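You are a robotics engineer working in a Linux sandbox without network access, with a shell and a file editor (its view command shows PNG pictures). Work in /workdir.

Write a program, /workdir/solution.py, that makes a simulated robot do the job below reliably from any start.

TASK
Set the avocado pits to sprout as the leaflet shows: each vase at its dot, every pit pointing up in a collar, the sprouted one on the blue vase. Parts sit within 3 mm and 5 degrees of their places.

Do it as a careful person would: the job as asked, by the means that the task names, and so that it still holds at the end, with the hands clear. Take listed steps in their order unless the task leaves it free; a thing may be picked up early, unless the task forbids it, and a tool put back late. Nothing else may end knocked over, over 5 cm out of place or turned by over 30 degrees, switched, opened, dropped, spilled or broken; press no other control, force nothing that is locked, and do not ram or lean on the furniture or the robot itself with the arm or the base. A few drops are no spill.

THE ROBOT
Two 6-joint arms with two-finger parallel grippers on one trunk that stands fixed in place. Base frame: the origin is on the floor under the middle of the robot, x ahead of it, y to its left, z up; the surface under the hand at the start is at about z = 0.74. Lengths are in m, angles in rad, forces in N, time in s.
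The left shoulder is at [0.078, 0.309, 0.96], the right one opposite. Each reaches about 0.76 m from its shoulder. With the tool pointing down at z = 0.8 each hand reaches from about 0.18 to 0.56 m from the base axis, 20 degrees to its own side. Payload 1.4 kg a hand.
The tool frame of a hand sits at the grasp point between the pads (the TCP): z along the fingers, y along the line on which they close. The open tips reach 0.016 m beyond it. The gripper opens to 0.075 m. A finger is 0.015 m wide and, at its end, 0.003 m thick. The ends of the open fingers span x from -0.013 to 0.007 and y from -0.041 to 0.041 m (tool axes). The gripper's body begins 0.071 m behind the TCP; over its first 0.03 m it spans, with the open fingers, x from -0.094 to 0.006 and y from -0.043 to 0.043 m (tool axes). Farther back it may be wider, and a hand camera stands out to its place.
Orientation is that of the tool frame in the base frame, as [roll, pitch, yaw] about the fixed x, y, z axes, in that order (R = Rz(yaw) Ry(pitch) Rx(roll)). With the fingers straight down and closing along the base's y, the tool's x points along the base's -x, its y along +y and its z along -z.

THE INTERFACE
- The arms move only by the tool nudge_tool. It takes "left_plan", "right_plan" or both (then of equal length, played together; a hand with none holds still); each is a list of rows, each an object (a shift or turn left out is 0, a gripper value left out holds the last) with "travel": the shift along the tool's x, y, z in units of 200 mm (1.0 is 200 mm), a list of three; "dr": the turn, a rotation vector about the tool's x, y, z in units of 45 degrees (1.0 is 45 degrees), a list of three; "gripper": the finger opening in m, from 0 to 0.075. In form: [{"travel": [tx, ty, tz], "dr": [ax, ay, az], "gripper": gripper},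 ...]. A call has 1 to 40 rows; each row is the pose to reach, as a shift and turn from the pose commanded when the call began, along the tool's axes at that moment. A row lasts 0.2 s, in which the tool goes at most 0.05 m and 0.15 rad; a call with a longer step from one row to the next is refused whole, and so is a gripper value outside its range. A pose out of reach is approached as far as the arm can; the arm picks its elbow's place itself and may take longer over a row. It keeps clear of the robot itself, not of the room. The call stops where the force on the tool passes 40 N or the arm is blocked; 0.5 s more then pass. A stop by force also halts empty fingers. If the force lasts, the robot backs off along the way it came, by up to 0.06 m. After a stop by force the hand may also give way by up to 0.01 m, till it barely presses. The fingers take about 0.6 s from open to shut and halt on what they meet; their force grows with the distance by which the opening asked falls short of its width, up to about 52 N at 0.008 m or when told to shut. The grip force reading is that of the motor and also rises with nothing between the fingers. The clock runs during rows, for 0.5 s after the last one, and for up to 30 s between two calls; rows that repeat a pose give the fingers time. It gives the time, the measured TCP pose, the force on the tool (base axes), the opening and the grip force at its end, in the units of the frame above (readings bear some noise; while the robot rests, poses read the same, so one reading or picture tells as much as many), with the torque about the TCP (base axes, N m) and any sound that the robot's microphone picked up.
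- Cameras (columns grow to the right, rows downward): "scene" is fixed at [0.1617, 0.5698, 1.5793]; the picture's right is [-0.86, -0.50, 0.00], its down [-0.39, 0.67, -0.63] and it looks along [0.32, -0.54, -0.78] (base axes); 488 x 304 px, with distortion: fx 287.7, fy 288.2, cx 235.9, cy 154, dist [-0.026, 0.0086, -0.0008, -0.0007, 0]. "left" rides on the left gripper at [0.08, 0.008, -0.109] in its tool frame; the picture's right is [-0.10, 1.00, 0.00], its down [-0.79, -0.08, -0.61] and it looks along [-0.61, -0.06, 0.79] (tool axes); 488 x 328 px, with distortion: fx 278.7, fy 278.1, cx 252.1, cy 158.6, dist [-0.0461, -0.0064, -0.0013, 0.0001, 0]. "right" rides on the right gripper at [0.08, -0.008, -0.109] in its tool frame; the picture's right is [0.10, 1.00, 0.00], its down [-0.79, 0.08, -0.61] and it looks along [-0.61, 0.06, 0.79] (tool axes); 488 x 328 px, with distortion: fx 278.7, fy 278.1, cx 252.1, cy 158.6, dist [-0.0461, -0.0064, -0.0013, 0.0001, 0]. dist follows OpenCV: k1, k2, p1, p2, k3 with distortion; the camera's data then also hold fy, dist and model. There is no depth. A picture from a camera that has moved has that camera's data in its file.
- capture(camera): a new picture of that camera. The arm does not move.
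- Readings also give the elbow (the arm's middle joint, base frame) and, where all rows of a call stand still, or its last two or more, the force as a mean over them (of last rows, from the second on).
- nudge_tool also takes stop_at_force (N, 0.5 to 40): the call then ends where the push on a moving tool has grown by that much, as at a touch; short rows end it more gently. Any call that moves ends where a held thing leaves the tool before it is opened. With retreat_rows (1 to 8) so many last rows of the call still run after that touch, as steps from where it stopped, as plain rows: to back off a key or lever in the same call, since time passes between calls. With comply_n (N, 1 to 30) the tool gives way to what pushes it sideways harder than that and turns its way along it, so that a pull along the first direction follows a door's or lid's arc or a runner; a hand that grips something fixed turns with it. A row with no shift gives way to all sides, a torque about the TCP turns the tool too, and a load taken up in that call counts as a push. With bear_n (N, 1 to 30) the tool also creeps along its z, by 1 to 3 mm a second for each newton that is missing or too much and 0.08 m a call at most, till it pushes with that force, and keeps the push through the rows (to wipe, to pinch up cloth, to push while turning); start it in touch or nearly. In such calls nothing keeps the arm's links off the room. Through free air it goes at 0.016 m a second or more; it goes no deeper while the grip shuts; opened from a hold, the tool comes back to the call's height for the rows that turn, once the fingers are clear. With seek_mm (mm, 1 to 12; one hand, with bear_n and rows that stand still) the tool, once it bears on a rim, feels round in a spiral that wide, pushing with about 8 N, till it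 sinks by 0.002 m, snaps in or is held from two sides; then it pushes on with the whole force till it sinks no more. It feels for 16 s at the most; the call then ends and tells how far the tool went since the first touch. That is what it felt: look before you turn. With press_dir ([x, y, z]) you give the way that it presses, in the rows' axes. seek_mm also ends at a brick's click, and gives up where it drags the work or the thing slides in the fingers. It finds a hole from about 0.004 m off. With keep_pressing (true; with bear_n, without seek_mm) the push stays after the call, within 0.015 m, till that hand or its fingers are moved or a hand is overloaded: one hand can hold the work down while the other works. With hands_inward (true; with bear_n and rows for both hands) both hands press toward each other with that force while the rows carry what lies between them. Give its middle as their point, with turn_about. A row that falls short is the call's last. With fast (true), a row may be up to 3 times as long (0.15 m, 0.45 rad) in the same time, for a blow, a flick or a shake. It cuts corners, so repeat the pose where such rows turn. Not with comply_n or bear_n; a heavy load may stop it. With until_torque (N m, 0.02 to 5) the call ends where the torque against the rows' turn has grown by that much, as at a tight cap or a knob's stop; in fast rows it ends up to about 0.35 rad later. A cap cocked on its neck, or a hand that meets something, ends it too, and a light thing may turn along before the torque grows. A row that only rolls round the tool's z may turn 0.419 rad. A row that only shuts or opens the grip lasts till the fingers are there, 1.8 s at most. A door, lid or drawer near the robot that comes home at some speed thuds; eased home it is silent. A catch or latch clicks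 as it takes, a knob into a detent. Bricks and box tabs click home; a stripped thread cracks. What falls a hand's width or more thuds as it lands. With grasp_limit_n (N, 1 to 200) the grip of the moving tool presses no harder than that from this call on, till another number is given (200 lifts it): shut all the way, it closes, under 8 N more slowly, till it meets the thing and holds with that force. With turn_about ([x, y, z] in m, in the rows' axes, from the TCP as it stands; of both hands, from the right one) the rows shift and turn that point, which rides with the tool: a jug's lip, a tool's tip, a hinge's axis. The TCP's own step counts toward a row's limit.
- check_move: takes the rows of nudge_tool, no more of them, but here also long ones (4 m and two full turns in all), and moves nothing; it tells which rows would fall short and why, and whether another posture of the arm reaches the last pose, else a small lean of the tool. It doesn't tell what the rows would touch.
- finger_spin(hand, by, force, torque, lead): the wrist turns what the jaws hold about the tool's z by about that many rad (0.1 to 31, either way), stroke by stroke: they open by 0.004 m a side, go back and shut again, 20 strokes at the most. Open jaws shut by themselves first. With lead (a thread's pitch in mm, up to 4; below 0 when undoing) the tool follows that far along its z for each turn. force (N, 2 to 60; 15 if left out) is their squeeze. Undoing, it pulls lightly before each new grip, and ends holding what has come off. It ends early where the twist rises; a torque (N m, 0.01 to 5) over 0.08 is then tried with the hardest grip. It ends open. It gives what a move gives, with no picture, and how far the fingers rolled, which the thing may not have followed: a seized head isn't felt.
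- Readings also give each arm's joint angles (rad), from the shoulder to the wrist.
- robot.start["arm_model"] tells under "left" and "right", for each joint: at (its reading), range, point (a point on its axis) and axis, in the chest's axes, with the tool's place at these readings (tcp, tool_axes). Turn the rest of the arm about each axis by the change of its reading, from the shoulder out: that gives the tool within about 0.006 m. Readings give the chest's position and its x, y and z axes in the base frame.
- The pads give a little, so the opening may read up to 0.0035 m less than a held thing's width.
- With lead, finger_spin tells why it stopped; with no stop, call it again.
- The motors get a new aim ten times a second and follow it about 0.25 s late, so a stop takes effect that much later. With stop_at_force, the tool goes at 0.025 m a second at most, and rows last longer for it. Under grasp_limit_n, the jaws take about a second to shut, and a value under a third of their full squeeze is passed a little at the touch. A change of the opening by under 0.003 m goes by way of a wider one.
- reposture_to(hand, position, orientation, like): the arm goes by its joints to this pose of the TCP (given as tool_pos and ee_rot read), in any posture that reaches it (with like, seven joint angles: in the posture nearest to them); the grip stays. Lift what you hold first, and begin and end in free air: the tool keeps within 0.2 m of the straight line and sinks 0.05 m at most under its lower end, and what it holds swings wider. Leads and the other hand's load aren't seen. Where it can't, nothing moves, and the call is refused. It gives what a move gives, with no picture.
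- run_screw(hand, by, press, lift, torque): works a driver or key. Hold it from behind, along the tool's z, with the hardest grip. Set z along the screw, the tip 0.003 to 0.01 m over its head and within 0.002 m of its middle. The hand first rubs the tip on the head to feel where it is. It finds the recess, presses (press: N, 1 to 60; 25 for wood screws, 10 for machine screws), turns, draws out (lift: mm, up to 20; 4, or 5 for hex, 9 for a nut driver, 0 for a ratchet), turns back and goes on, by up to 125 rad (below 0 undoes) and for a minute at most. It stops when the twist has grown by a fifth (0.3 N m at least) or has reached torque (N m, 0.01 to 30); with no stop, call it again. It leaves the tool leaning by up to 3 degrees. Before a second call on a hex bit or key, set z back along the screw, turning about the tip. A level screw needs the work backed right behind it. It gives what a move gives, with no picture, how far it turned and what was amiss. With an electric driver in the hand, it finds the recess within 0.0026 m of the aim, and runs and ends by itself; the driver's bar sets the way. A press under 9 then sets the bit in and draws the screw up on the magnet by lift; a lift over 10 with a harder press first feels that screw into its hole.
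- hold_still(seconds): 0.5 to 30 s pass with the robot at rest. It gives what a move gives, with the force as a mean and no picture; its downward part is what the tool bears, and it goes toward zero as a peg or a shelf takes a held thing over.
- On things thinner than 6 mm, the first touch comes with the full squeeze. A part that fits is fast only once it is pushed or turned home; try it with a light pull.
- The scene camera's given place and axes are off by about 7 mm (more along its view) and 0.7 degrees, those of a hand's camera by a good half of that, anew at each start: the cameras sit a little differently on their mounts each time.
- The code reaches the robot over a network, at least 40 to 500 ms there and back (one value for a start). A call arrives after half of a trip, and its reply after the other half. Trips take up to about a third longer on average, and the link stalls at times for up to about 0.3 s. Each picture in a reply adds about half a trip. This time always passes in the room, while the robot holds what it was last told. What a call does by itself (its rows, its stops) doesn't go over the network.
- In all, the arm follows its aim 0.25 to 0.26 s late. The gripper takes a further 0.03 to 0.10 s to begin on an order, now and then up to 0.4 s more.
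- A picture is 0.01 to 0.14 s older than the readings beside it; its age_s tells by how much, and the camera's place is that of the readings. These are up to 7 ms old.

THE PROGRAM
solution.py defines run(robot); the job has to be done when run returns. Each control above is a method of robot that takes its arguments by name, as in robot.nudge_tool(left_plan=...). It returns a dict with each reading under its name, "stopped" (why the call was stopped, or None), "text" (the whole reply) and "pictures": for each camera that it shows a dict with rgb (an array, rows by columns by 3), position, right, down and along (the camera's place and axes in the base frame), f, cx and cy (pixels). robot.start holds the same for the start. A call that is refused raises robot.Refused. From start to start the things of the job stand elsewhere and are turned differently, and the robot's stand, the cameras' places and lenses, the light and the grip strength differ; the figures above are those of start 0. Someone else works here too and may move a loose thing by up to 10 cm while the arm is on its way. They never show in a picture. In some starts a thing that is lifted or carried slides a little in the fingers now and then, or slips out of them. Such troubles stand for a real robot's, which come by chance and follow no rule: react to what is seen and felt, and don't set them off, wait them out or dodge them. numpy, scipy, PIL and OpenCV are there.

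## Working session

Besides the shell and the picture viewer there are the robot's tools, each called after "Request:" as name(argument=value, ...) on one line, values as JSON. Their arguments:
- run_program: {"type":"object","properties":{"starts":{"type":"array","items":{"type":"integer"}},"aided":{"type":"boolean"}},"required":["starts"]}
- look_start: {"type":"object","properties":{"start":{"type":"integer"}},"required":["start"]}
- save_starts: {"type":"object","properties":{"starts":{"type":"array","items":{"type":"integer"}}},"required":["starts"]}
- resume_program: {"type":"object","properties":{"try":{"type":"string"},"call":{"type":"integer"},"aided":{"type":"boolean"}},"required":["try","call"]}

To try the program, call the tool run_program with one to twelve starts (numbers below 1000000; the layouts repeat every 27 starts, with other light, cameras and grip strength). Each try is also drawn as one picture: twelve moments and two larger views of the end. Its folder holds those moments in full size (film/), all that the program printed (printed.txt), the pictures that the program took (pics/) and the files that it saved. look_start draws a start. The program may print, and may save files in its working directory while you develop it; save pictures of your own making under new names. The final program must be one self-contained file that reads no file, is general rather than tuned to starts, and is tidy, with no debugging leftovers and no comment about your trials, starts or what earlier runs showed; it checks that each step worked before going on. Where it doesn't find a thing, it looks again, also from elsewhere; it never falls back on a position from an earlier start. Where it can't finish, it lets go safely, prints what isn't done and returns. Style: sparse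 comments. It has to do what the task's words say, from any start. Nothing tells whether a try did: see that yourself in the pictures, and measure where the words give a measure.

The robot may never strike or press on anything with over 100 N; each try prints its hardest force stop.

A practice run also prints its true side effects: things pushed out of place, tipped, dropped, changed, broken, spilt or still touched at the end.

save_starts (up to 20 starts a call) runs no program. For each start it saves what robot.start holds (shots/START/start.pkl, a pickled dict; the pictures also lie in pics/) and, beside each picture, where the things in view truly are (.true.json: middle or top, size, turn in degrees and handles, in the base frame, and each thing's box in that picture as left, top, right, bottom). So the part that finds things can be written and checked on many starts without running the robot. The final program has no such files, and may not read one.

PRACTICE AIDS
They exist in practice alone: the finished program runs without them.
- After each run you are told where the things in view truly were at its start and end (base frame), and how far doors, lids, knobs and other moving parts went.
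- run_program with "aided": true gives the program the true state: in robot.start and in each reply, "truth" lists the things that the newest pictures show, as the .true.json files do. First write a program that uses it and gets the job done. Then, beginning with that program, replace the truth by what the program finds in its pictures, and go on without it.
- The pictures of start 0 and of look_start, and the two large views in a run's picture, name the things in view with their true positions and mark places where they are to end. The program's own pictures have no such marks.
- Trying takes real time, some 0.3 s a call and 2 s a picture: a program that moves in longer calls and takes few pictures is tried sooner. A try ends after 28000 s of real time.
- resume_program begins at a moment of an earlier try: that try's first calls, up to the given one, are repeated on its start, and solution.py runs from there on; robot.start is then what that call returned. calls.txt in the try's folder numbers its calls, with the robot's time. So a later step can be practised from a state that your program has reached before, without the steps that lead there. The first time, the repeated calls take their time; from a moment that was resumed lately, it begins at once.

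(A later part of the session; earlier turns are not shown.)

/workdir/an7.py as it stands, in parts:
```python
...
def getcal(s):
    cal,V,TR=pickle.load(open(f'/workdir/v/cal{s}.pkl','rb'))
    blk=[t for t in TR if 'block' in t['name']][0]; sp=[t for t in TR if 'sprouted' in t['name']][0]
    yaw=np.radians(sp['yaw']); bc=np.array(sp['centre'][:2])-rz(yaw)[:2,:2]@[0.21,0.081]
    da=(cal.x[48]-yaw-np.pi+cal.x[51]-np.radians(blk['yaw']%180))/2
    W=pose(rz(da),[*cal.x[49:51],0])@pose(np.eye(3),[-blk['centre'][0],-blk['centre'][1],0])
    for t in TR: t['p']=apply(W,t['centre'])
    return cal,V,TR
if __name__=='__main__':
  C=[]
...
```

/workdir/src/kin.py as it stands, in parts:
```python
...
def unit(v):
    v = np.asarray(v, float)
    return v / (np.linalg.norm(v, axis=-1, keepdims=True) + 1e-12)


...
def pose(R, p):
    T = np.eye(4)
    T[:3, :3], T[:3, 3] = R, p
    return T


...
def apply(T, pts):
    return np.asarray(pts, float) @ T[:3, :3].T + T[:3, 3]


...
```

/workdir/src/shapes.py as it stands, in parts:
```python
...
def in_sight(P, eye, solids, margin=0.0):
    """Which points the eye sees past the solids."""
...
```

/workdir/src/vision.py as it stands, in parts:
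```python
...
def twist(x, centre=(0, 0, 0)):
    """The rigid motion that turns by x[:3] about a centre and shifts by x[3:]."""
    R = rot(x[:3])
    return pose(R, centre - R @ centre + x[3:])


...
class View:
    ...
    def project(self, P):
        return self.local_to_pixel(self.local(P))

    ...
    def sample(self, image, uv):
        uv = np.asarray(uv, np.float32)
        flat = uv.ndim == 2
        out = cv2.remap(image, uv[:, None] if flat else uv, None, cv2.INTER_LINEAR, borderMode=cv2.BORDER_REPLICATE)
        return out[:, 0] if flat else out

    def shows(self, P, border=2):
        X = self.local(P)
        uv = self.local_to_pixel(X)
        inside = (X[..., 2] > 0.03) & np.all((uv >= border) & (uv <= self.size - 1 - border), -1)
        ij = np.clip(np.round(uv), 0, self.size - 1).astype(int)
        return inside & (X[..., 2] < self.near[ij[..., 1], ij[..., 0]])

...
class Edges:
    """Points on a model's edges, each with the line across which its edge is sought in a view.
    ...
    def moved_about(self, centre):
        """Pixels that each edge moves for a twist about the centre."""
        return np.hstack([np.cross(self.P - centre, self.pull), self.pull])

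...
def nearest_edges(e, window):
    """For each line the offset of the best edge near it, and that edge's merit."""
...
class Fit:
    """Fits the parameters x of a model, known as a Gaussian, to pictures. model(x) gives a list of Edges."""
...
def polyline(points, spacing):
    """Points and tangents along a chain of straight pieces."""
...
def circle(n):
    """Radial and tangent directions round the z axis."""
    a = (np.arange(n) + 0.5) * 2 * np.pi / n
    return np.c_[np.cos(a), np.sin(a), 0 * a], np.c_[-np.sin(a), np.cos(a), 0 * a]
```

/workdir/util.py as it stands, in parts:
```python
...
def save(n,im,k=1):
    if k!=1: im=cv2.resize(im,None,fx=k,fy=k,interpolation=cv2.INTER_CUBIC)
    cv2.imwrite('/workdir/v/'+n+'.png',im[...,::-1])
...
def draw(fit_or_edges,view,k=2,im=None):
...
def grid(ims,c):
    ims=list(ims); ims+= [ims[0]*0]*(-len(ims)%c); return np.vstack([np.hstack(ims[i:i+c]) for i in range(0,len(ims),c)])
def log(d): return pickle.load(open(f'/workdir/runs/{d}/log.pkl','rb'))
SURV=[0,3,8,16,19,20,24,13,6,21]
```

View /workdir/v/a.png

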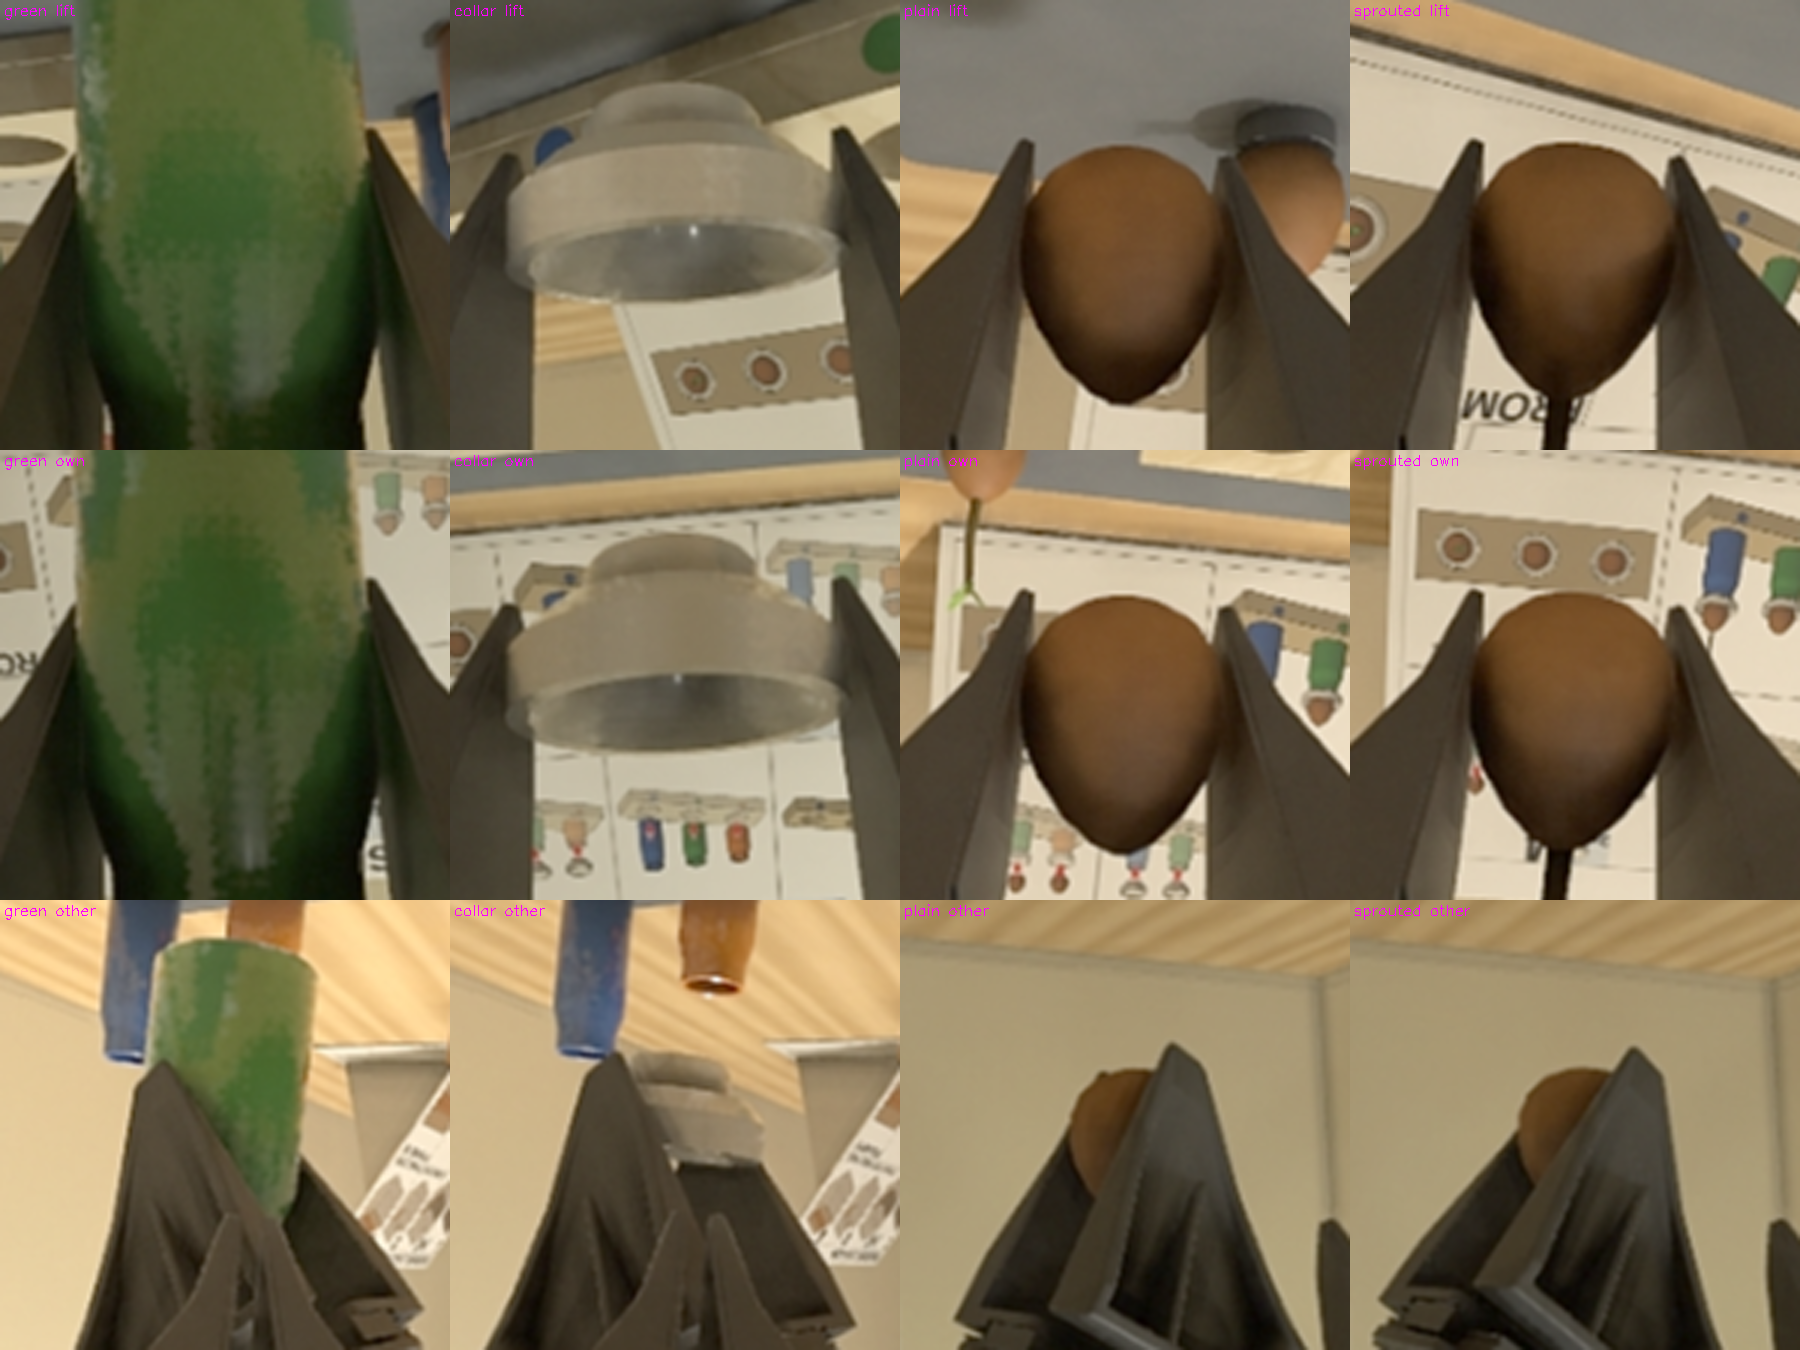

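```bash
cd /workdir; cat > src/parts.py <<'E'
from shapes import *


def upright(axis):
    """A rotation whose z is the axis."""
    return rot(np.cross(UP, axis) * angle(UP, axis) / max(np.hypot(*axis[:2]), 1e-9) if axis[2] > -0.99999 else
               [np.pi, 0, 0])


def angle(a, b):
    return np.arctan2(np.linalg.norm(np.cross(a, b), axis=-1), np.sum(np.multiply(a, b), -1))


class Shape:
    """A body of revolution. Profiles are (radius, height over the foot) in mm: up the outside, down the inside.

    rings are the creases that show as edges: radius, height, and the outward direction in the profile's plane.
    """
    CELL, PAD = 0.0005, 0.03

    def __init__(self, kind, outside, inside=(), rings=(), extra=()):
        self.kind = kind
        self.outside = np.array(outside, float) / 1000
        self.radius, self.height = self.outside.max(0)
        self.rings = [(r / 1000, z / 1000, a, b) for r, z, a, b in rings]
        self.profile = np.array([*outside, *extra, *inside], float) / 1000
        self.top = self.profile[:, 1].max()
        self.body = self.distance_table(np.array([*outside, *inside], float) / 1000)
        self.table = self.distance_table(self.profile) if len(extra) else self.body
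        flat = np.c_[self.outside[:, 0], 0 * self.outside[:, 0], self.outside[:, 1]]
        P = polyline(flat, 0.0002)[0][:, ::2]
        self.curve = gaussian_filter1d(P, 1.2, axis=0, mode='nearest')
        slope = unit(np.gradient(gaussian_filter1d(P, 6.0 if kind == 'pit' else 1.5, axis=0, mode='nearest'), axis=0))
        self.normals = np.c_[slope[:, 1], -slope[:, 0]]

    def distance_table(self, profile):
        ring = np.vstack([profile, profile[::-1] * [-1, 1]])
        mask = np.zeros(np.round(np.array([self.top + 2 * self.PAD, 4 * self.PAD]) / self.CELL * 4).astype(int), np.uint8)
        cv2.fillPoly(mask, [np.round((ring + [2 * self.PAD, self.PAD]) / self.CELL * 4).astype(np.int32)], 1)
        field = np.where(mask, 1 - distance_transform_edt(mask), distance_transform_edt(1 - mask)) * self.CELL / 4
        return field[::4, mask.shape[1] // 2::4].astype(np.float32)

    def distance(self, r, z, table):
        i, j = (z + self.PAD) / self.CELL, r / self.CELL
        a, b = np.clip(i, 0, table.shape[0] - 1), np.minimum(j, table.shape[1] - 1)
        near = table[(a + 0.5).astype(int), (b + 0.5).astype(int)]
        return near + 0.9 * self.CELL * np.hypot(i - a, j - b)

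    def outline(self, eye, spacing):
        """Points, tangents and outward directions of the edges seen from an eye, in the shape's frame."""
        (r, z), (nr, nz) = self.curve.T, self.normals.T
        reach, turn = max(np.hypot(*eye[:2]), 1e-6), rz(np.arctan2(eye[1], eye[0]))
        cos = (nr * r - nz * (eye[2] - z)) / (np.maximum(nr, 1e-6) * reach)
        out = []
        live = np.abs(cos) < 1
        for run in np.split(np.arange(len(r)), np.flatnonzero(np.diff(live)) + 1):
            if not live[run[0]]:
                continue
            k = np.arange(max(run[0] - 1, 0), min(run[-1] + 2, len(r)))
            phi = np.arccos(np.clip(cos[k], -1, 1))
            length = np.append(0, np.cumsum(np.sqrt(np.diff(r[k]) ** 2 + np.diff(z[k]) ** 2 + (r[k][1:] * np.diff(phi)) ** 2)))
            at = np.arange(spacing / 2, length[-1], spacing)
            a, R, Z, NR, NZ = [np.interp(at, length, v) for v in (phi, r[k], z[k], nr[k], nz[k])]
            for c, s in ((np.cos(a), np.sin(a)), (np.cos(a), -np.sin(a))):
                P, outward = np.c_[R * c, R * s, Z] @ turn.T, np.c_[NR * c, NR * s, NZ] @ turn.T
                out.append((P, unit(np.cross(outward, eye - P)), outward, np.ones(len(P))))
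        rim = np.vstack([o[0] for o in out])
        for R, Z, NR, NZ in self.rings:
            radial, tangent = circle(int(2 * np.pi * R / spacing))
            P = radial * R + Z * UP
            fresh = np.linalg.norm(P[:, None] - rim, axis=2).min(1) > 0.7 * spacing
            out.append((P[fresh], tangent[fresh], (radial * NR + NZ * UP)[fresh], np.zeros(fresh.sum())))
        return [np.concatenate(column) for column in zip(*out)]

    def skin(self, spacing):
        """Points all over the outside."""
        flat = np.c_[self.outside[:, 0], 0 * self.outside[:, 0], self.outside[:, 1]]
        knots = np.vstack([flat[1:-1] if self.kind != 'pit' else flat[1:-1:3], polyline(flat, spacing)[0]])
        return np.vstack([circle(max(int(2 * np.pi * r / spacing), 4))[0] * r + z * UP for r, _, z in knots])


class Body:
    """A shape at a place: T has its origin at the foot and its z along the axis."""

    def __init__(self, shape, T):
        self.shape, self.T = shape, T

    foot = property(lambda self: self.T[:3, 3])
    axis = property(lambda self: self.T[:3, 2])
    centre = property(lambda self: self.foot + self.axis * self.shape.height / 2)
    bound = property(lambda self: np.hypot(self.shape.radius, self.shape.top - self.shape.height / 2))
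    tilt = property(lambda self: angle(self.axis, UP))

    def moved(self, T):
        return Body(self.shape, T @ self.T)

    def distance(self, P, bare=False):
        d = P - self.foot
        z = d @ self.axis
        r = np.sqrt(np.maximum(np.einsum('...i,...i->...', d, d) - z * z, 0))
        return self.shape.distance(r, z, self.shape.body if bare else self.shape.table)

    def edges(self, view, others=(), spacing=0.0025, colour=None):
        eye = view.C[:3, 3]
        P, tangent, outward, rim = self.shape.outline(apply(inv(self.T), eye), spacing)
        P, tangent, outward = apply(self.T, P), tangent @ self.T[:3, :3].T, outward @ self.T[:3, :3].T
        past = P[:, None] + unit(eye - P)[:, None] * np.arange(0.002, 0.11, 0.002)[:, None]
        free = self.distance(past, True).min(1) > -0.0005
        free[free] = in_sight(P[free], eye, others, 0.001)
        return Edges(view, P[free], tangent[free], outward[free], 0.0, rim[free] * 0.6, colour)
E
cat > an9.py <<'E'
from util import *
from parts import *
from an7 import getcal
import sys
def vase(p,h):
    a,b,rn,rt,ri,c=p
    out=[(0,0),(23.5-c,0),(23.5,c),(23.5,h-a),(rn,h-b),(rt,h)]
    return Shape('vase',out+[(ri,h)],[(ri,h-b),(20.5,h-a),(20.5,4),(0,4)],[(rt,h,1,1),(ri,h,-1,1)])
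def collar(p):
    rs,zs,zb,ri,rc=p
    return Shape('collar',[(0,0),(rs,0),(rs,zs),(27,zb),(27,26),(ri,26)],[(12,zs),(12,0.1),(0,0.1)],[(27,26,1,1),(ri,26,-1,1),(27,zb,1,-1)])
def pit(p):
    t=np.linspace(0,np.pi,25); 
    z=22*(1-np.cos(t)); r=np.sin(t)*np.polyval(p[::-1],np.cos(t))
    return Shape('pit',np.c_[r,z])
def posefit(body,views,sd=(.01,.002),others=()):
    c=body.centre
    def model(x):
        b=body.moved(twist(x,c)); out=[]
        for v in views:
            e=b.edges(v,others); e.J=e.moved_about(c); out.append(e)
        return out
    f=Fit(model,np.zeros(6),np.diag([sd[0]**2]*3+[sd[1]**2]*3)); f.body=body.moved(twist(f.x,c)); return f
def samples(name):
    S=[]
    for s in SURV:
        cal,V,TR=getcal(s)
        for t in TR:
            if name in t['name'] and t['tilt']<2 and 'block' not in t['name']:
                for v in V:
                    if np.linalg.norm(v.C[:3,3]-t['p'])<.27 and v.shows(t['p']+np.array([[0,0,.02],[0,0,-.02],[0,.02,0],[0,-.02,0]]),5).all(): S.append((v,t['p']-UP*(t['size'][2]/2 if 'pit'!=t['name'][-3:] else t['p'][2]-.7585)))
    return S
if __name__=='__main__':
  import matplotlib; matplotlib.use('Agg')
E
python -c "import matplotlib" ; cat > an10.py <<'E'
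from an9 import *
cal,L=log('008_start1'); L={l[0]:l for l in L}
ims=[]
for name,sh,hand,s in [('green',vase([25,8,20,20,17,1],90),'left',.051),('collar',collar([14,7,16,24,0]),'left',.022),('plain',pit([17.6,3,0,0]),'right',.019),('sprouted',pit([17.6,3,0,0]),'right',.019)]:
  for tag in ['pre','own','other']:
    _,v,tr,tools=L[name+' '+tag]; T=tools[hand] if tag!='pre' else L[name+' shut'][3][hand]
    ax=T[:3,:3]@L[name+' shut'][3][hand][2,:3]; p=apply(T,[-.003,0,0])
    b=Body(sh,pose(upright(ax),p-ax*s)); f=posefit(b,[v],(.02,.003)); print(name,tag,f.count,'%.2f'%f.support,f.x*[57,57,57,1e3,1e3,1e3])
    im=draw(f,v,3); u=v.project(b.centre)*3; ims.append(cv2.getRectSubPix(im,(450,450),(float(u[0]),float(u[1]))))
ims=[ims[j*3+i] for i in range(3) for j in range(4)]
save('a',grid(ims,4))
E
sed -i '/^if __name__/,$d' an9.py; python an10.py
```

```text
green pre 150 0.65 [0.49 1.08 0.01 2.81 0.29 0.35]
green own 70 0.65 [ 0.6   0.07 -0.01  3.66 -0.39 -0.83]
green other 103 0.64 [ 0.43 -0.44  0.    0.15  1.04  2.98]
collar pre 175 0.65 [-0.01  0.07 -0.09 -0.16  1.38  0.26]
collar own 171 0.57 [ 0.1   0.06 -0.01 -0.03 -0.38  0.68]
collar other 201 0.38 [ 0.22  0.09 -0.02 -0.53 -1.45  2.66]
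plain pre 48 0.91 [-0.13  0.06  0.    1.1  -0.6   1.51]
plain own 33 0.71 [-0.59 -0.02  0.01  0.46  0.23  2.59]
plain other 50 0.42 [-0.09  0.15  0.    0.89 -1.54  1.33]
sprouted pre 50 0.80 [-0.01  0.09 -0.   -0.18 -1.16  0.35]
sprouted own 34 0.78 [ 0.03  0.04 -0.   -0.22 -0.19  1.99]
sprouted other 50 0.41 [-0.07  0.13  0.   -0.15 -1.14  0.66]Traceback (most recent call last):
  File "<string>", line 1, in <module>
    import matplotlib
ModuleNotFoundError: No module named 'matplotlib'
```

View /workdir/v/a.png

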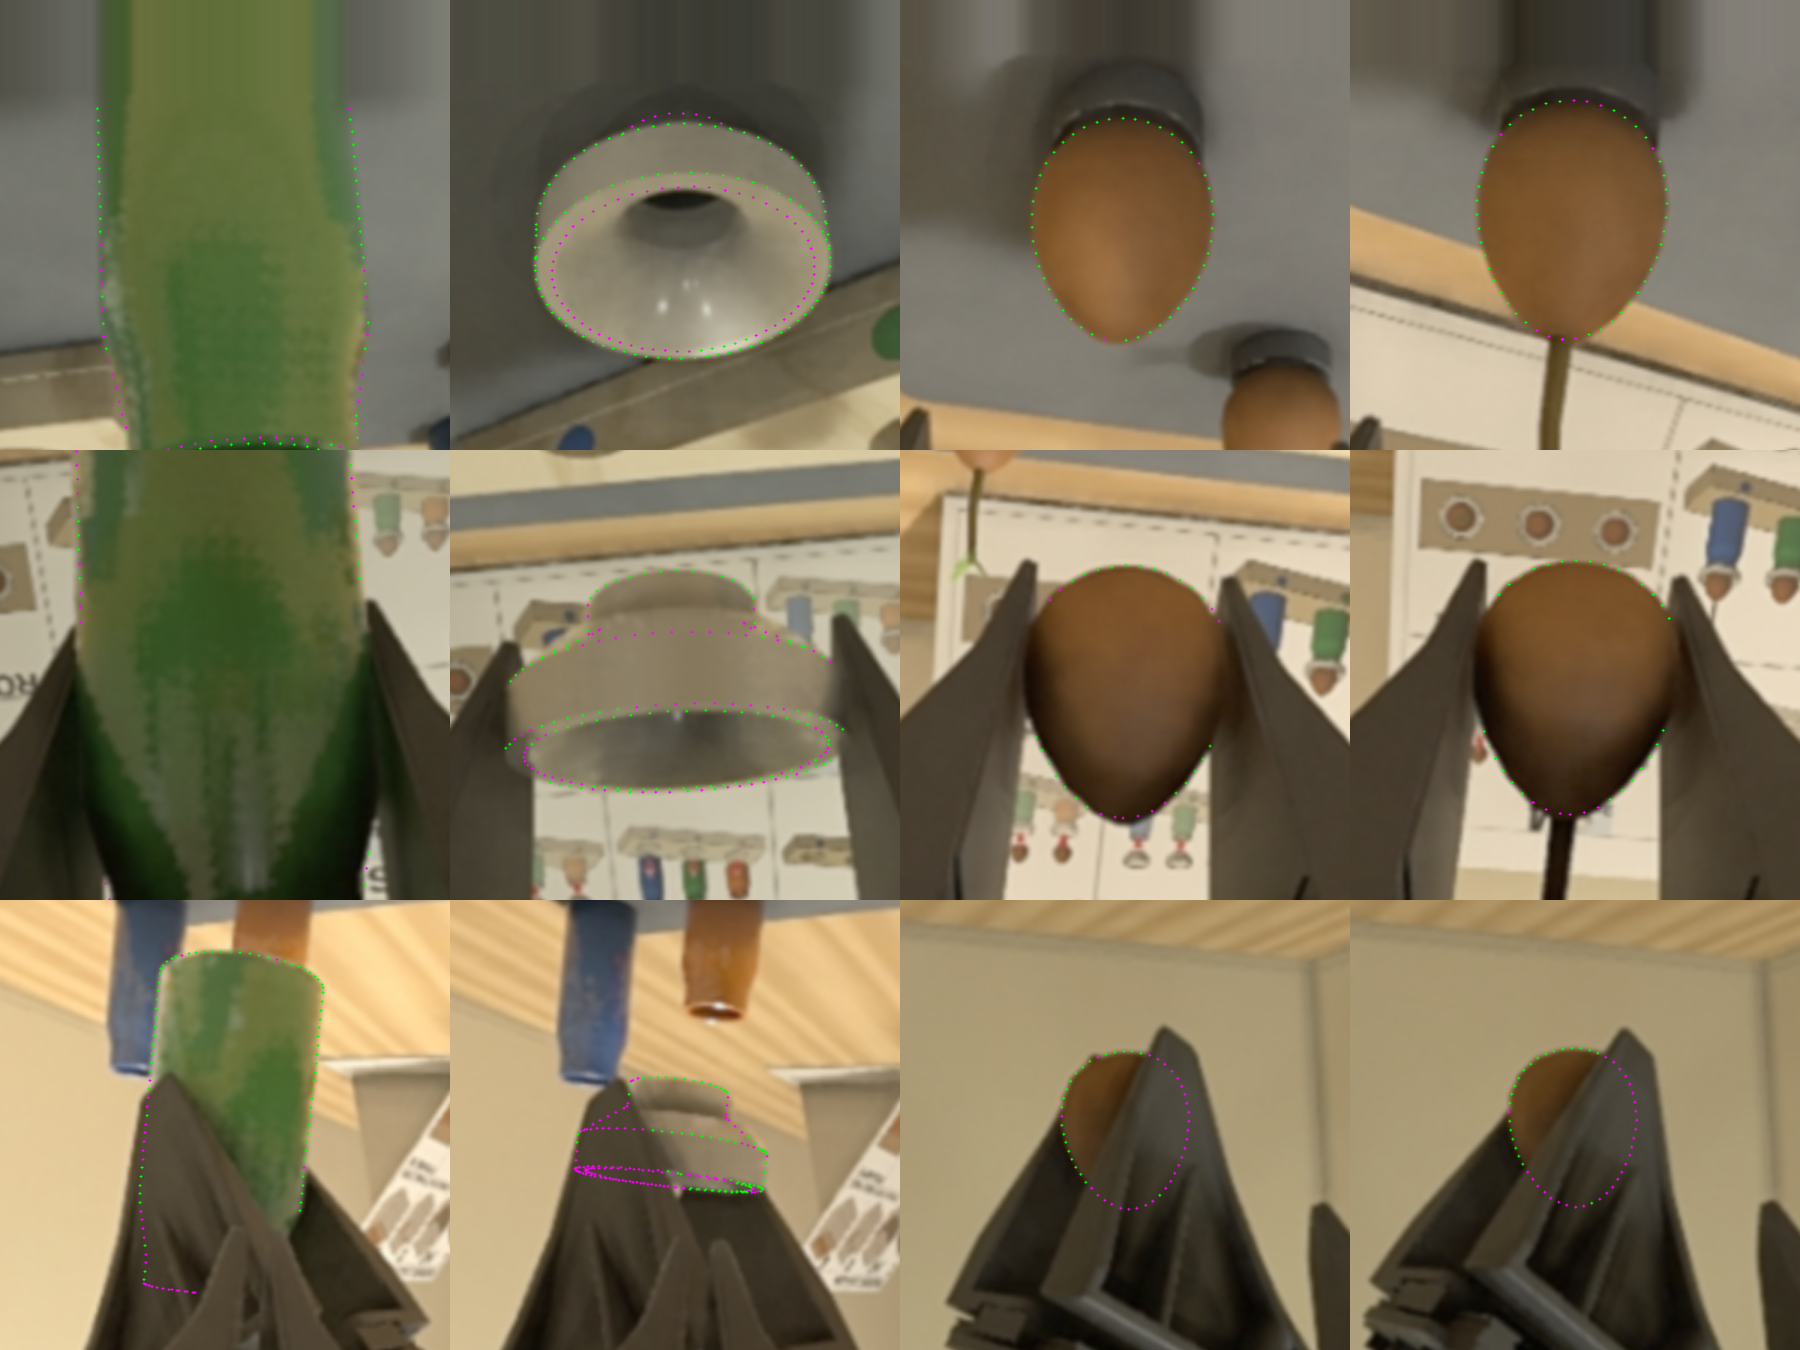

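```bash
cd /workdir; cat > an11.py <<'E'
from an9 import *
def resid(sh,S,sd=(.003,.002)):
    R=[]; ok=[]; 
    for v,p in S:
        b=Body(sh,pose(np.eye(3),p)); f=posefit(b,[v],sd)
        if f.support<.45: continue
        e=f.edges[0]; X=apply(inv(f.body.T),e.P); r=np.hypot(X[:,0],X[:,1]); rad=np.c_[X[:,:2]/r[:,None],0*r]@f.body.T[:3,:3].T
        off,mer=nearest_edges(e,1.5)
        R.append(np.c_[r*1e3,X[:,2]*1e3,off,mer,(e.pull*rad).sum(1)/1e3,e.pull@f.body.axis/1e3,e.tint>0]); ok.append([f.support,*(f.x[3:]*1e3),f.x[3:]@unit(p-v.C[:3,3])*1e3])
    print(len(ok),'of',len(S),'support,dx,dy,dz,depth',np.mean(ok,0),np.std(ok,0))
    return np.vstack(R)
def report(sh,R,step):
    m=R[:,3]>.3
    for r,z,_,_ in sh.rings:
        a=(abs(R[:,0]-r*1e3)<.3)&(abs(R[:,1]-z*1e3)<.3); k=a&m; A,y=R[k][:,4:6],R[k,2]; w=np.ones(len(y))
        for _ in range(5): x=np.linalg.lstsq(A*w[:,None],y*w,rcond=None)[0]; w=1/np.sqrt(1+((y-A@x)/.4)**2)
        print(' ring',r*1e3,z*1e3,'dr,dz',x,'seen %.2f'%(k.sum()/a.sum()))
    for z in np.arange(-.5,sh.height*1e3+.5,step):
        a=(R[:,6]>0)&(R[:,1]>=z)&(R[:,1]<z+step); k=a&m
        if k.sum()>8: d=R[k,2]/np.hypot(R[k,4],R[k,5]); print(' z%.0f r%.1f %+.2f(%.2f,%.1f)'%(z+step/2,R[k,0].mean(),np.median(d),np.median(abs(d-np.median(d))),k.sum()/a.sum()),end=';')
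    print()
if __name__=='__main__':
    for n,h in [('orange',70),('green',90),('blue',110)]:
        sh=vase([25,8,20,20,17,1],h); report(sh,resid(sh,samples(n)),4)
    sh=collar([14,7,16,24,0]); report(sh,resid(sh,samples('white')),2)
    sh=pit([17.6,3,0,0]); report(sh,resid(sh,samples('plain')),3)
E
python an11.py
```

```text
7 of 7 support,dx,dy,dz,depth [ 0.76  0.22  1.57 -3.22  3.24] [0.06 1.14 1.06 0.92 0.86]
 ring 20.0 70.0 dr,dz [-0.01  0.06] seen 0.92
 ring 17.0 70.0 dr,dz [-0.28 -0.29] seen 1.00
 z2 r23.5 -0.15(0.49,0.8); z6 r23.5 -0.53(0.54,0.9); z10 r23.5 -0.37(0.30,1.0); z14 r23.5 -0.37(0.36,1.0); z18 r23.5 -0.23(0.28,1.0); z22 r23.5 -0.01(0.24,1.0); z26 r23.5 +0.08(0.21,1.0); z30 r23.5 +0.31(0.12,1.0); z34 r23.5 +0.23(0.08,0.9); z38 r23.5 +0.31(0.08,0.9); z42 r23.5 +0.32(0.09,0.9); z46 r23.4 -0.02(0.35,1.0); z50 r22.6 -0.40(0.43,1.0); z54 r21.8 -0.19(0.23,0.9); z62 r20.0 +0.00(0.16,1.0); z66 r20.0 -0.07(0.14,0.9); z70 r20.0 -0.03(0.12,1.0);
12 of 12 support,dx,dy,dz,depth [ 0.67  0.05  1.46 -2.81  3.15] [0.06 1.27 1.11 0.92 0.91]
 ring 20.0 90.0 dr,dz [-0.    0.08] seen 0.90
 ring 17.0 90.0 dr,dz [-0.28 -0.18] seen 1.00
 z2 r23.4 +0.05(0.48,0.8); z6 r23.5 -0.08(0.42,0.7); z10 r23.5 -0.07(0.40,0.7); z14 r23.5 -0.12(0.52,0.8); z18 r23.5 -0.26(0.52,0.8); z22 r23.5 -0.24(0.54,0.9); z26 r23.5 -0.42(0.46,0.9); z30 r23.5 -0.45(0.51,0.9); z34 r23.5 -0.44(0.41,1.0); z38 r23.5 -0.11(0.31,0.9); z42 r23.5 -0.09(0.32,1.0); z46 r23.5 -0.02(0.24,0.9); z50 r23.5 +0.05(0.27,0.9); z54 r23.5 +0.20(0.18,0.9); z58 r23.5 +0.19(0.15,0.8); z62 r23.5 +0.19(0.19,0.8); z66 r23.4 -0.17(0.42,0.8); z70 r22.6 -0.72(0.72,0.7); z74 r21.8 -0.94(0.61,0.8); z78 r20.9 -0.54(0.49,0.8); z82 r20.0 -0.07(0.32,0.9); z86 r20.0 -0.14(0.18,0.9); z90 r20.0 -0.02(0.13,0.9);
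4 of 4 support,dx,dy,dz,depth [ 0.6  -0.24  1.4  -2.52  2.94] [0.1  0.77 2.29 0.51 0.68]
 ring 20.0 110.0 dr,dz [-0.1  -0.12] seen 0.89
 ring 17.0 110.0 dr,dz [-0.39  0.13] seen 1.00
 z2 r23.4 -0.00(0.25,0.7); z10 r23.5 -0.08(0.17,0.8); z14 r23.5 +0.12(0.11,0.7); z18 r23.5 +0.11(0.18,0.8); z22 r23.5 +0.11(0.12,0.8); z26 r23.5 -0.76(1.13,1.0); z30 r23.5 +0.11(0.24,0.8); z34 r23.5 -1.00(0.40,0.8); z38 r23.5 -0.95(0.66,1.0); z42 r23.5 -0.36(0.42,0.9); z46 r23.5 -0.43(0.41,0.8); z50 r23.5 -0.31(0.46,0.8); z54 r23.5 -0.06(0.58,0.9); z58 r23.5 -0.42(0.49,1.0); z62 r23.5 -0.01(0.53,1.0); z66 r23.5 -0.42(0.31,1.0); z70 r23.5 -0.02(0.40,0.8); z74 r23.5 +0.12(0.52,0.9); z78 r23.5 +0.22(0.26,0.8); z82 r23.5 +0.04(0.15,0.8); z86 r23.4 +0.07(0.49,0.9); z90 r22.6 -0.81(0.56,0.9); z102 r20.1 -0.32(0.27,1.0); z106 r20.0 -0.35(0.21,0.9); z110 r20.0 -0.17(0.25,0.9);
8 of 8 support,dx,dy,dz,depth [ 0.65 -1.04  0.24  1.57 -1.85] [0.04 0.68 0.64 0.6  0.73]
 ring 27.0 26.0 dr,dz [ 0.11 -0.16] seen 1.00
 ring 24.0 26.0 dr,dz [-0.75 -0.16] seen 0.85
 ring 27.0 16.0 dr,dz [-0.06  8.57] seen 1.00
 z16 r27.0 -0.54(0.46,1.0); z18 r27.0 -0.01(0.04,1.0); z20 r27.0 +0.02(0.03,1.0); z24 r27.0 +0.04(0.04,1.0); z26 r27.0 +0.03(0.05,1.0);
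16 of 16 support,dx,dy,dz,depth [ 0.93 -0.94 -1.77 -0.77  0.21] [0.03 1.15 1.48 0.69 0.85]
 z7 r14.5 -0.15(0.25,1.0); z10 r16.2 -0.05(0.10,1.0); z13 r17.1 +0.03(0.17,1.0); z16 r17.7 -0.01(0.10,1.0); z19 r17.8 +0.01(0.08,1.0); z22 r17.5 -0.09(0.09,1.0); z25 r17.0 +0.06(0.06,1.0); z28 r16.1 -0.06(0.09,1.0); z31 r14.9 -0.00(0.06,1.0); z34 r13.4 -0.05(0.07,1.0); z37 r11.4 +0.02(0.08,1.0); z40 r9.3 -0.08(0.08,1.0);
```

```bash
cd /workdir; cat > an12.py <<'E'
from an9 import *
def posefit2(body,views,sd,others=()):
    c=body.centre
    def model(x):
        b=body.moved(twist(x,c)); out=[]
        for v in views:
            e=b.edges(v,others); e.J=e.moved_about(c); out.append(e)
        return out
    f=Fit(model,np.zeros(6),np.diag(np.array(sd)**2)); f.body=body.moved(twist(f.x,c)); return f
def resid(sh,S,sd=(.002,.002,.002,.003,.003,.00005)):
    R=[]; ok=[]; 
    for v,p in S:
        b=Body(sh,pose(np.eye(3),p)); f=posefit2(b,[v],sd)
        if f.support<.35: continue
        e=f.edges[0]; X=apply(inv(f.body.T),e.P); r=np.hypot(X[:,0],X[:,1]); rad=np.c_[X[:,:2]/r[:,None],0*r]@f.body.T[:3,:3].T
        off,mer=nearest_edges(e,1.5); u=e.uv+off[:,None]*e.normal
        lr=np.log(v.sample(v.rgb,u-2*e.normal).mean(1)/v.sample(v.rgb,u+2*e.normal).mean(1))
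        R.append(np.c_[r*1e3,X[:,2]*1e3,off,mer,(e.pull*rad).sum(1)/1e3,e.pull@f.body.axis/1e3,e.tint>0,lr]); ok.append([f.support,*(f.x[3:]*1e3),f.x[3:]@unit(p-v.C[:3,3])*1e3])
    print(len(ok),'of',len(S),'support,dx,dy,dz,depth',np.mean(ok,0),np.std(ok,0))
    return np.vstack(R)
from an11 import report
if __name__=='__main__':
    for n,sh,st in [('white',collar([14,7,16,24,0]),2),('plain',pit([17.6,3,0,0]),3),('orange',vase([25,8,20,20,17,1],70),4),('green',vase([25,8,20,20,17,1],90),4)]:
        R=resid(sh,samples(n)); report(sh,R,st)
        k=(R[:,6]>0)&(R[:,3]>.5)
        print('   by log contrast',[(a,round(float(np.median(R[k&(R[:,7]>a)&(R[:,7]<a+.3),2])),2)) for a in np.round(np.arange(-1.2,1.5,.3),1).tolist() if (k&(R[:,7]>a)&(R[:,7]<a+.3)).sum()>8])
E
python an12.py
```

```text
8 of 8 support,dx,dy,dz,depth [ 0.67 -0.6   0.24  0.   -0.18] [0.04 0.54 0.36 0.   0.16]
 ring 27.0 26.0 dr,dz [ 0.31 -0.38] seen 1.00
 ring 24.0 26.0 dr,dz [-0.51 -0.15] seen 0.82
 ring 27.0 16.0 dr,dz [0.16 5.37] seen 1.00
 z16 r27.0 -0.27(0.39,1.0); z18 r27.0 +0.25(0.15,1.0); z20 r27.0 +0.28(0.11,1.0); z24 r27.0 +0.25(0.15,1.0); z26 r27.0 +0.13(0.12,1.0);
   by log contrast [(0.3, 0.23), (0.6, 0.21), (0.9, 0.05), (1.2, 0.07), (1.5, 0.0)]
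16 of 16 support,dx,dy,dz,depth [ 0.91 -1.24 -1.81 -0.   -0.69] [0.04 1.14 1.67 0.   0.7 ]
 z7 r14.5 -0.30(0.31,1.0); z10 r16.2 -0.13(0.13,1.0); z13 r17.1 -0.04(0.23,1.0); z16 r17.7 -0.05(0.12,1.0); z19 r17.8 -0.05(0.09,1.0); z22 r17.5 -0.13(0.09,1.0); z25 r17.0 +0.04(0.07,1.0); z28 r16.1 -0.10(0.08,1.0); z31 r14.9 -0.06(0.07,1.0); z34 r13.5 -0.10(0.09,1.0); z37 r11.5 -0.05(0.09,1.0); z40 r9.3 -0.14(0.09,1.0);
   by log contrast [(-0.9, -0.09), (-0.6, -0.07), (-0.3, -0.04), (0.0, -0.11), (0.3, -0.09), (0.6, -0.03)]
7 of 7 support,dx,dy,dz,depth [ 0.64 -0.51  1.72 -0.   -0.18] [0.09 1.08 1.08 0.   0.71]
 ring 20.0 70.0 dr,dz [-0.25 -0.6 ] seen 0.89
 ring 17.0 70.0 dr,dz [-0.45 -0.75] seen 1.00
 z2 r23.5 -0.27(0.38,0.8); z6 r23.5 -0.82(0.46,0.8); z10 r23.5 -0.63(0.29,1.0); z14 r23.5 -0.50(0.27,1.0); z18 r23.5 -0.45(0.30,1.0); z22 r23.5 -0.23(0.17,1.0); z26 r23.5 -0.11(0.15,1.0); z30 r23.5 +0.04(0.10,1.0); z34 r23.5 +0.11(0.09,0.8); z38 r23.5 +0.11(0.09,0.9); z42 r23.5 +0.05(0.04,1.0); z46 r23.4 -0.20(0.24,0.9); z50 r22.6 -1.07(0.59,1.0); z54 r21.8 -0.50(0.33,0.9); z62 r20.0 -0.29(0.30,1.0); z66 r20.0 -0.24(0.16,0.9); z70 r20.0 -0.46(0.25,0.9);
   by log contrast [(-0.6, -1.05), (-0.3, -0.05), (0.0, -0.31), (0.3, -0.33), (0.6, -0.37)]
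12 of 12 support,dx,dy,dz,depth [ 0.56 -0.74  1.07 -0.   -0.03] [0.06 0.92 0.9  0.   0.39]
 ring 20.0 90.0 dr,dz [-0.27 -0.51] seen 0.87
 ring 17.0 90.0 dr,dz [-0.51 -0.77] seen 1.00
 z2 r23.5 -0.19(0.45,0.9); z6 r23.5 -0.26(0.33,0.6); z10 r23.5 -0.21(0.30,0.7); z14 r23.5 -0.17(0.51,0.6); z18 r23.5 -0.39(0.44,0.7); z22 r23.5 -0.93(0.88,0.8); z26 r23.5 -0.73(0.60,0.9); z30 r23.5 -0.60(0.60,0.9); z34 r23.5 -0.81(0.40,0.9); z38 r23.5 -0.40(0.46,0.9); z42 r23.5 -0.43(0.42,0.9); z46 r23.5 -0.20(0.38,0.9); z50 r23.5 -0.06(0.33,0.9); z54 r23.5 -0.06(0.26,0.8); z58 r23.5 +0.12(0.15,0.7); z62 r23.5 -0.12(0.29,0.8); z66 r23.4 -0.48(0.47,0.7); z70 r22.5 -1.35(0.72,0.8); z74 r21.8 -1.19(0.66,0.8); z78 r20.9 -0.48(0.42,0.8); z82 r20.0 -0.32(0.25,0.9); z86 r20.0 -0.27(0.28,0.9); z90 r20.0 -0.48(0.21,0.9);
   by log contrast [(-1.2, -0.76), (-0.9, -1.17), (-0.6, -0.64), (-0.3, -0.44), (0.0, -0.47), (0.3, -0.2), (0.6, -0.39)]
```

```bash
cd /workdir; cat > an13.py <<'E'
from an12 import *
cal,L=log('008_start1'); L={l[0]:l for l in L}
def close(name,hand,s,tags=('pre','at','lift','own','left')):
    out=[]
    for tag in tags:
        _,v,tr,tools=L[name+' '+tag]; T=tools[hand] if tag in('lift','own','other') else L[name+' shut'][3][hand]
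        ax=T[:3,:3]@L[name+' shut'][3][hand][2,:3]; p=apply(T,[-.003,0,0]); out.append((v,pose(upright(ax),p-ax*s),(.02,.02,.02,.002,.002,.002)))
    return out
def tune(make,p,S,steps,rounds=3):
    p=np.array(p,float)
    for rnd in range(rounds):
        sh=make(p); F=[posefit2(Body(sh,T),[v],sd) for v,T,sd in S]
        H=np.diag(1/np.array(steps,float)**2); g=np.zeros(len(p)); alt=[make(p+.3*e) for e in np.eye(len(p))]
        for f,(v,T,sd) in zip(F,S):
            if f.support<.35: continue
            e=f.body.edges(v,spacing=.0015); J=e.moved_about(f.body.centre); off,mer=nearest_edges(e,1.2); cols=[]
            for a in alt:
                e2=Body(a,f.body.T).edges(v,spacing=.0007); D=np.linalg.norm(e2.P[None]-e.P[:,None],axis=2)+.003*(1-np.abs(e.normal@e2.normal.T)); k=D.argmin(1)
                d=((e2.uv[k]-e.uv)*e2.normal[k]).sum(1)*np.sign((e.normal*e2.normal[k]).sum(1))/.3; cols.append(np.where((D.min(1)<.0008)&(abs(d)>.06),d,0))
            K=np.array(cols).T; w=mer/(1+(off/.5)**2)**2/.4**2
            A=J.T@(J*w[:,None])+np.diag(1/np.array(sd)**2); B=J.T@(K*w[:,None]); gx=J.T@(w*off)-f.x/np.array(sd)**2
            H+=K.T@(K*w[:,None])-B.T@np.linalg.solve(A,B); g+=K.T@(w*off)-B.T@np.linalg.solve(A,gx)
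        p=p+np.linalg.solve(H,g); print(p,'%.3f'%np.mean([f.support for f in F]))
    print('sd',np.sqrt(np.diag(np.linalg.inv(H))))
    return p,F
def surv(n): return [(v,pose(np.eye(3),p),(.002,.002,.002,.003,.003,.0003)) for v,p in samples(n)]
def sheet(F,S,name):
    ims=[]
    for f,(v,_,_) in zip(F,S):
        im=draw(f,v,3); u=v.project(f.body.centre)*3; ims.append(cv2.getRectSubPix(im,(400,400),(float(u[0]),float(u[1]))))
    return ims
def collar2(p):
    rs,zs,zb,ri,R,H,rb=p
    return Shape('collar',[(0,0),(rb,0),(rs,zs),(R,zb),(R,H),(ri,H)],[(12,zs),(12,0.1),(0,0.1)],[(R,H,1,1),(ri,H,-1,1),(R,zb,1,-1)])
def pit2(p):
    t=np.linspace(0,np.pi,33); c=np.cos(t)
    return Shape('pit',np.c_[np.sin(t)*np.polyval(p[:4][::-1],c),p[4]/2*(1-c)])
def vase2(p,h):
    a,b,rn,rt,ri,c,dz,R,m=p; h0=h; h=h-dz
    return Shape('vase',[(0,0),(R-c,0),(R,c),(R,h0-a),((R+rn)/2-m,h0-(a+b)/2),(rn,h0-b),(rt,h),(ri,h)],[(ri,h-b),(20.5,h-a),(20.5,4),(0,4)],[(rt,h,1,1),(ri,h,-1,1)])
if __name__=='__main__':
    S=close('collar','left',.022)+surv('white'); p,F=tune(collar2,[14,7,17.5,23.5,27.1,25.8,14],S,[1]*7,5); ims=sheet(F[:5],S,'')
    S=close('plain','right',.019,('pre','at','lift','own'))+close('sprouted','right',.019,('pre','at','lift','own'))+surv('plain'); p,F=tune(pit2,[17.6,3,0,0,44.5],S,[1]*5,5); ims+=sheet(F[:5],S,'')
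    for n,h in [('orange',70),('blue',110),('green',90)]:
        S=(close('green','left',.051,('pre','at','own','left')) if h==90 else [])+surv(n); p,F=tune(lambda p:vase2(p,h),[26,10,19.7,19.7,16.5,1,.5,23.5,0],S,[4,4,1,1,1,1,1,.05,1],5)
    ims+=sheet(F[:5],S,''); save('a',grid(ims,5))
E
python an13.py
```

```text
[14.01  7.19 17.47 23.46 27.19 25.94 13.99] 0.708
[14.03  7.42 17.38 23.43 27.22 26.02 13.95] 0.718
[14.09  7.78 17.11 23.41 27.21 26.12 13.95] 0.726
[14.19  8.21 16.73 23.39 27.21 26.18 13.94] 0.731
[14.19  8.66 16.34 23.39 27.21 26.22 13.96] 0.745
sd [0.24 0.24 0.1  0.02 0.02 0.08 0.11]
[17.52  3.38 -0.29  0.56 44.52] 0.852
[17.48  3.63 -0.38  0.96 44.49] 0.884
[17.46  3.72 -0.39  1.17 44.48] 0.899
[17.46  3.76 -0.39  1.26 44.49] 0.900
[17.45  3.77 -0.4   1.35 44.51] 0.900
sd [0.02 0.08 0.11 0.2  0.1 ]
[26.59  9.22 19.77 19.72 16.5   0.9   0.83 23.5  -0.04] 0.764
[27.07  8.56 19.86 19.73 16.51  1.08  0.98 23.49  0.17] 0.769
[27.33  8.3  19.92 19.75 16.52  1.12  1.21 23.5   0.24] 0.773
[27.57  7.3  19.88 19.75 16.52  1.36  1.28 23.5   0.32] 0.774
[27.68  7.01 19.94 19.76 16.53  1.55  1.34 23.51  0.41] 0.778
sd [0.47 0.79 0.11 0.03 0.03 0.47 0.3  0.03 0.11]
[26.38  9.97 19.43 19.68 16.45  0.7   0.91 23.51  0.12] 0.611
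[26.72 10.4  19.3  19.68 16.45  0.25  1.27 23.53  0.16] 0.634
[27.02 10.53 19.23 19.69 16.46 -0.21  1.55 23.54  0.14] 0.638
[27.22 10.13 19.18 19.71 16.46 -0.19  1.69 23.55  0.36] 0.632
[27.27  9.95 19.16 19.72 16.47 -0.4   1.82 23.56  0.67] 0.646
sd [0.5  0.95 0.11 0.05 0.04 0.34 0.27 0.04 0.39]
[26.    9.96 19.62 19.68 16.46  1.09  0.65 23.47  0.24] 0.678
[25.88  9.79 19.57 19.67 16.45  1.28  0.66 23.44  0.37] 0.686
[25.75  9.64 19.51 19.67 16.45  1.36  0.67 23.42  0.49] 0.692
[25.6   9.61 19.48 19.67 16.44  1.45  0.64 23.4   0.57] 0.694
[25.45  9.65 19.44 19.66 16.44  1.52  0.59 23.38  0.62] 0.695
sd [0.27 0.43 0.05 0.02 0.02 0.25 0.16 0.02 0.09]
```

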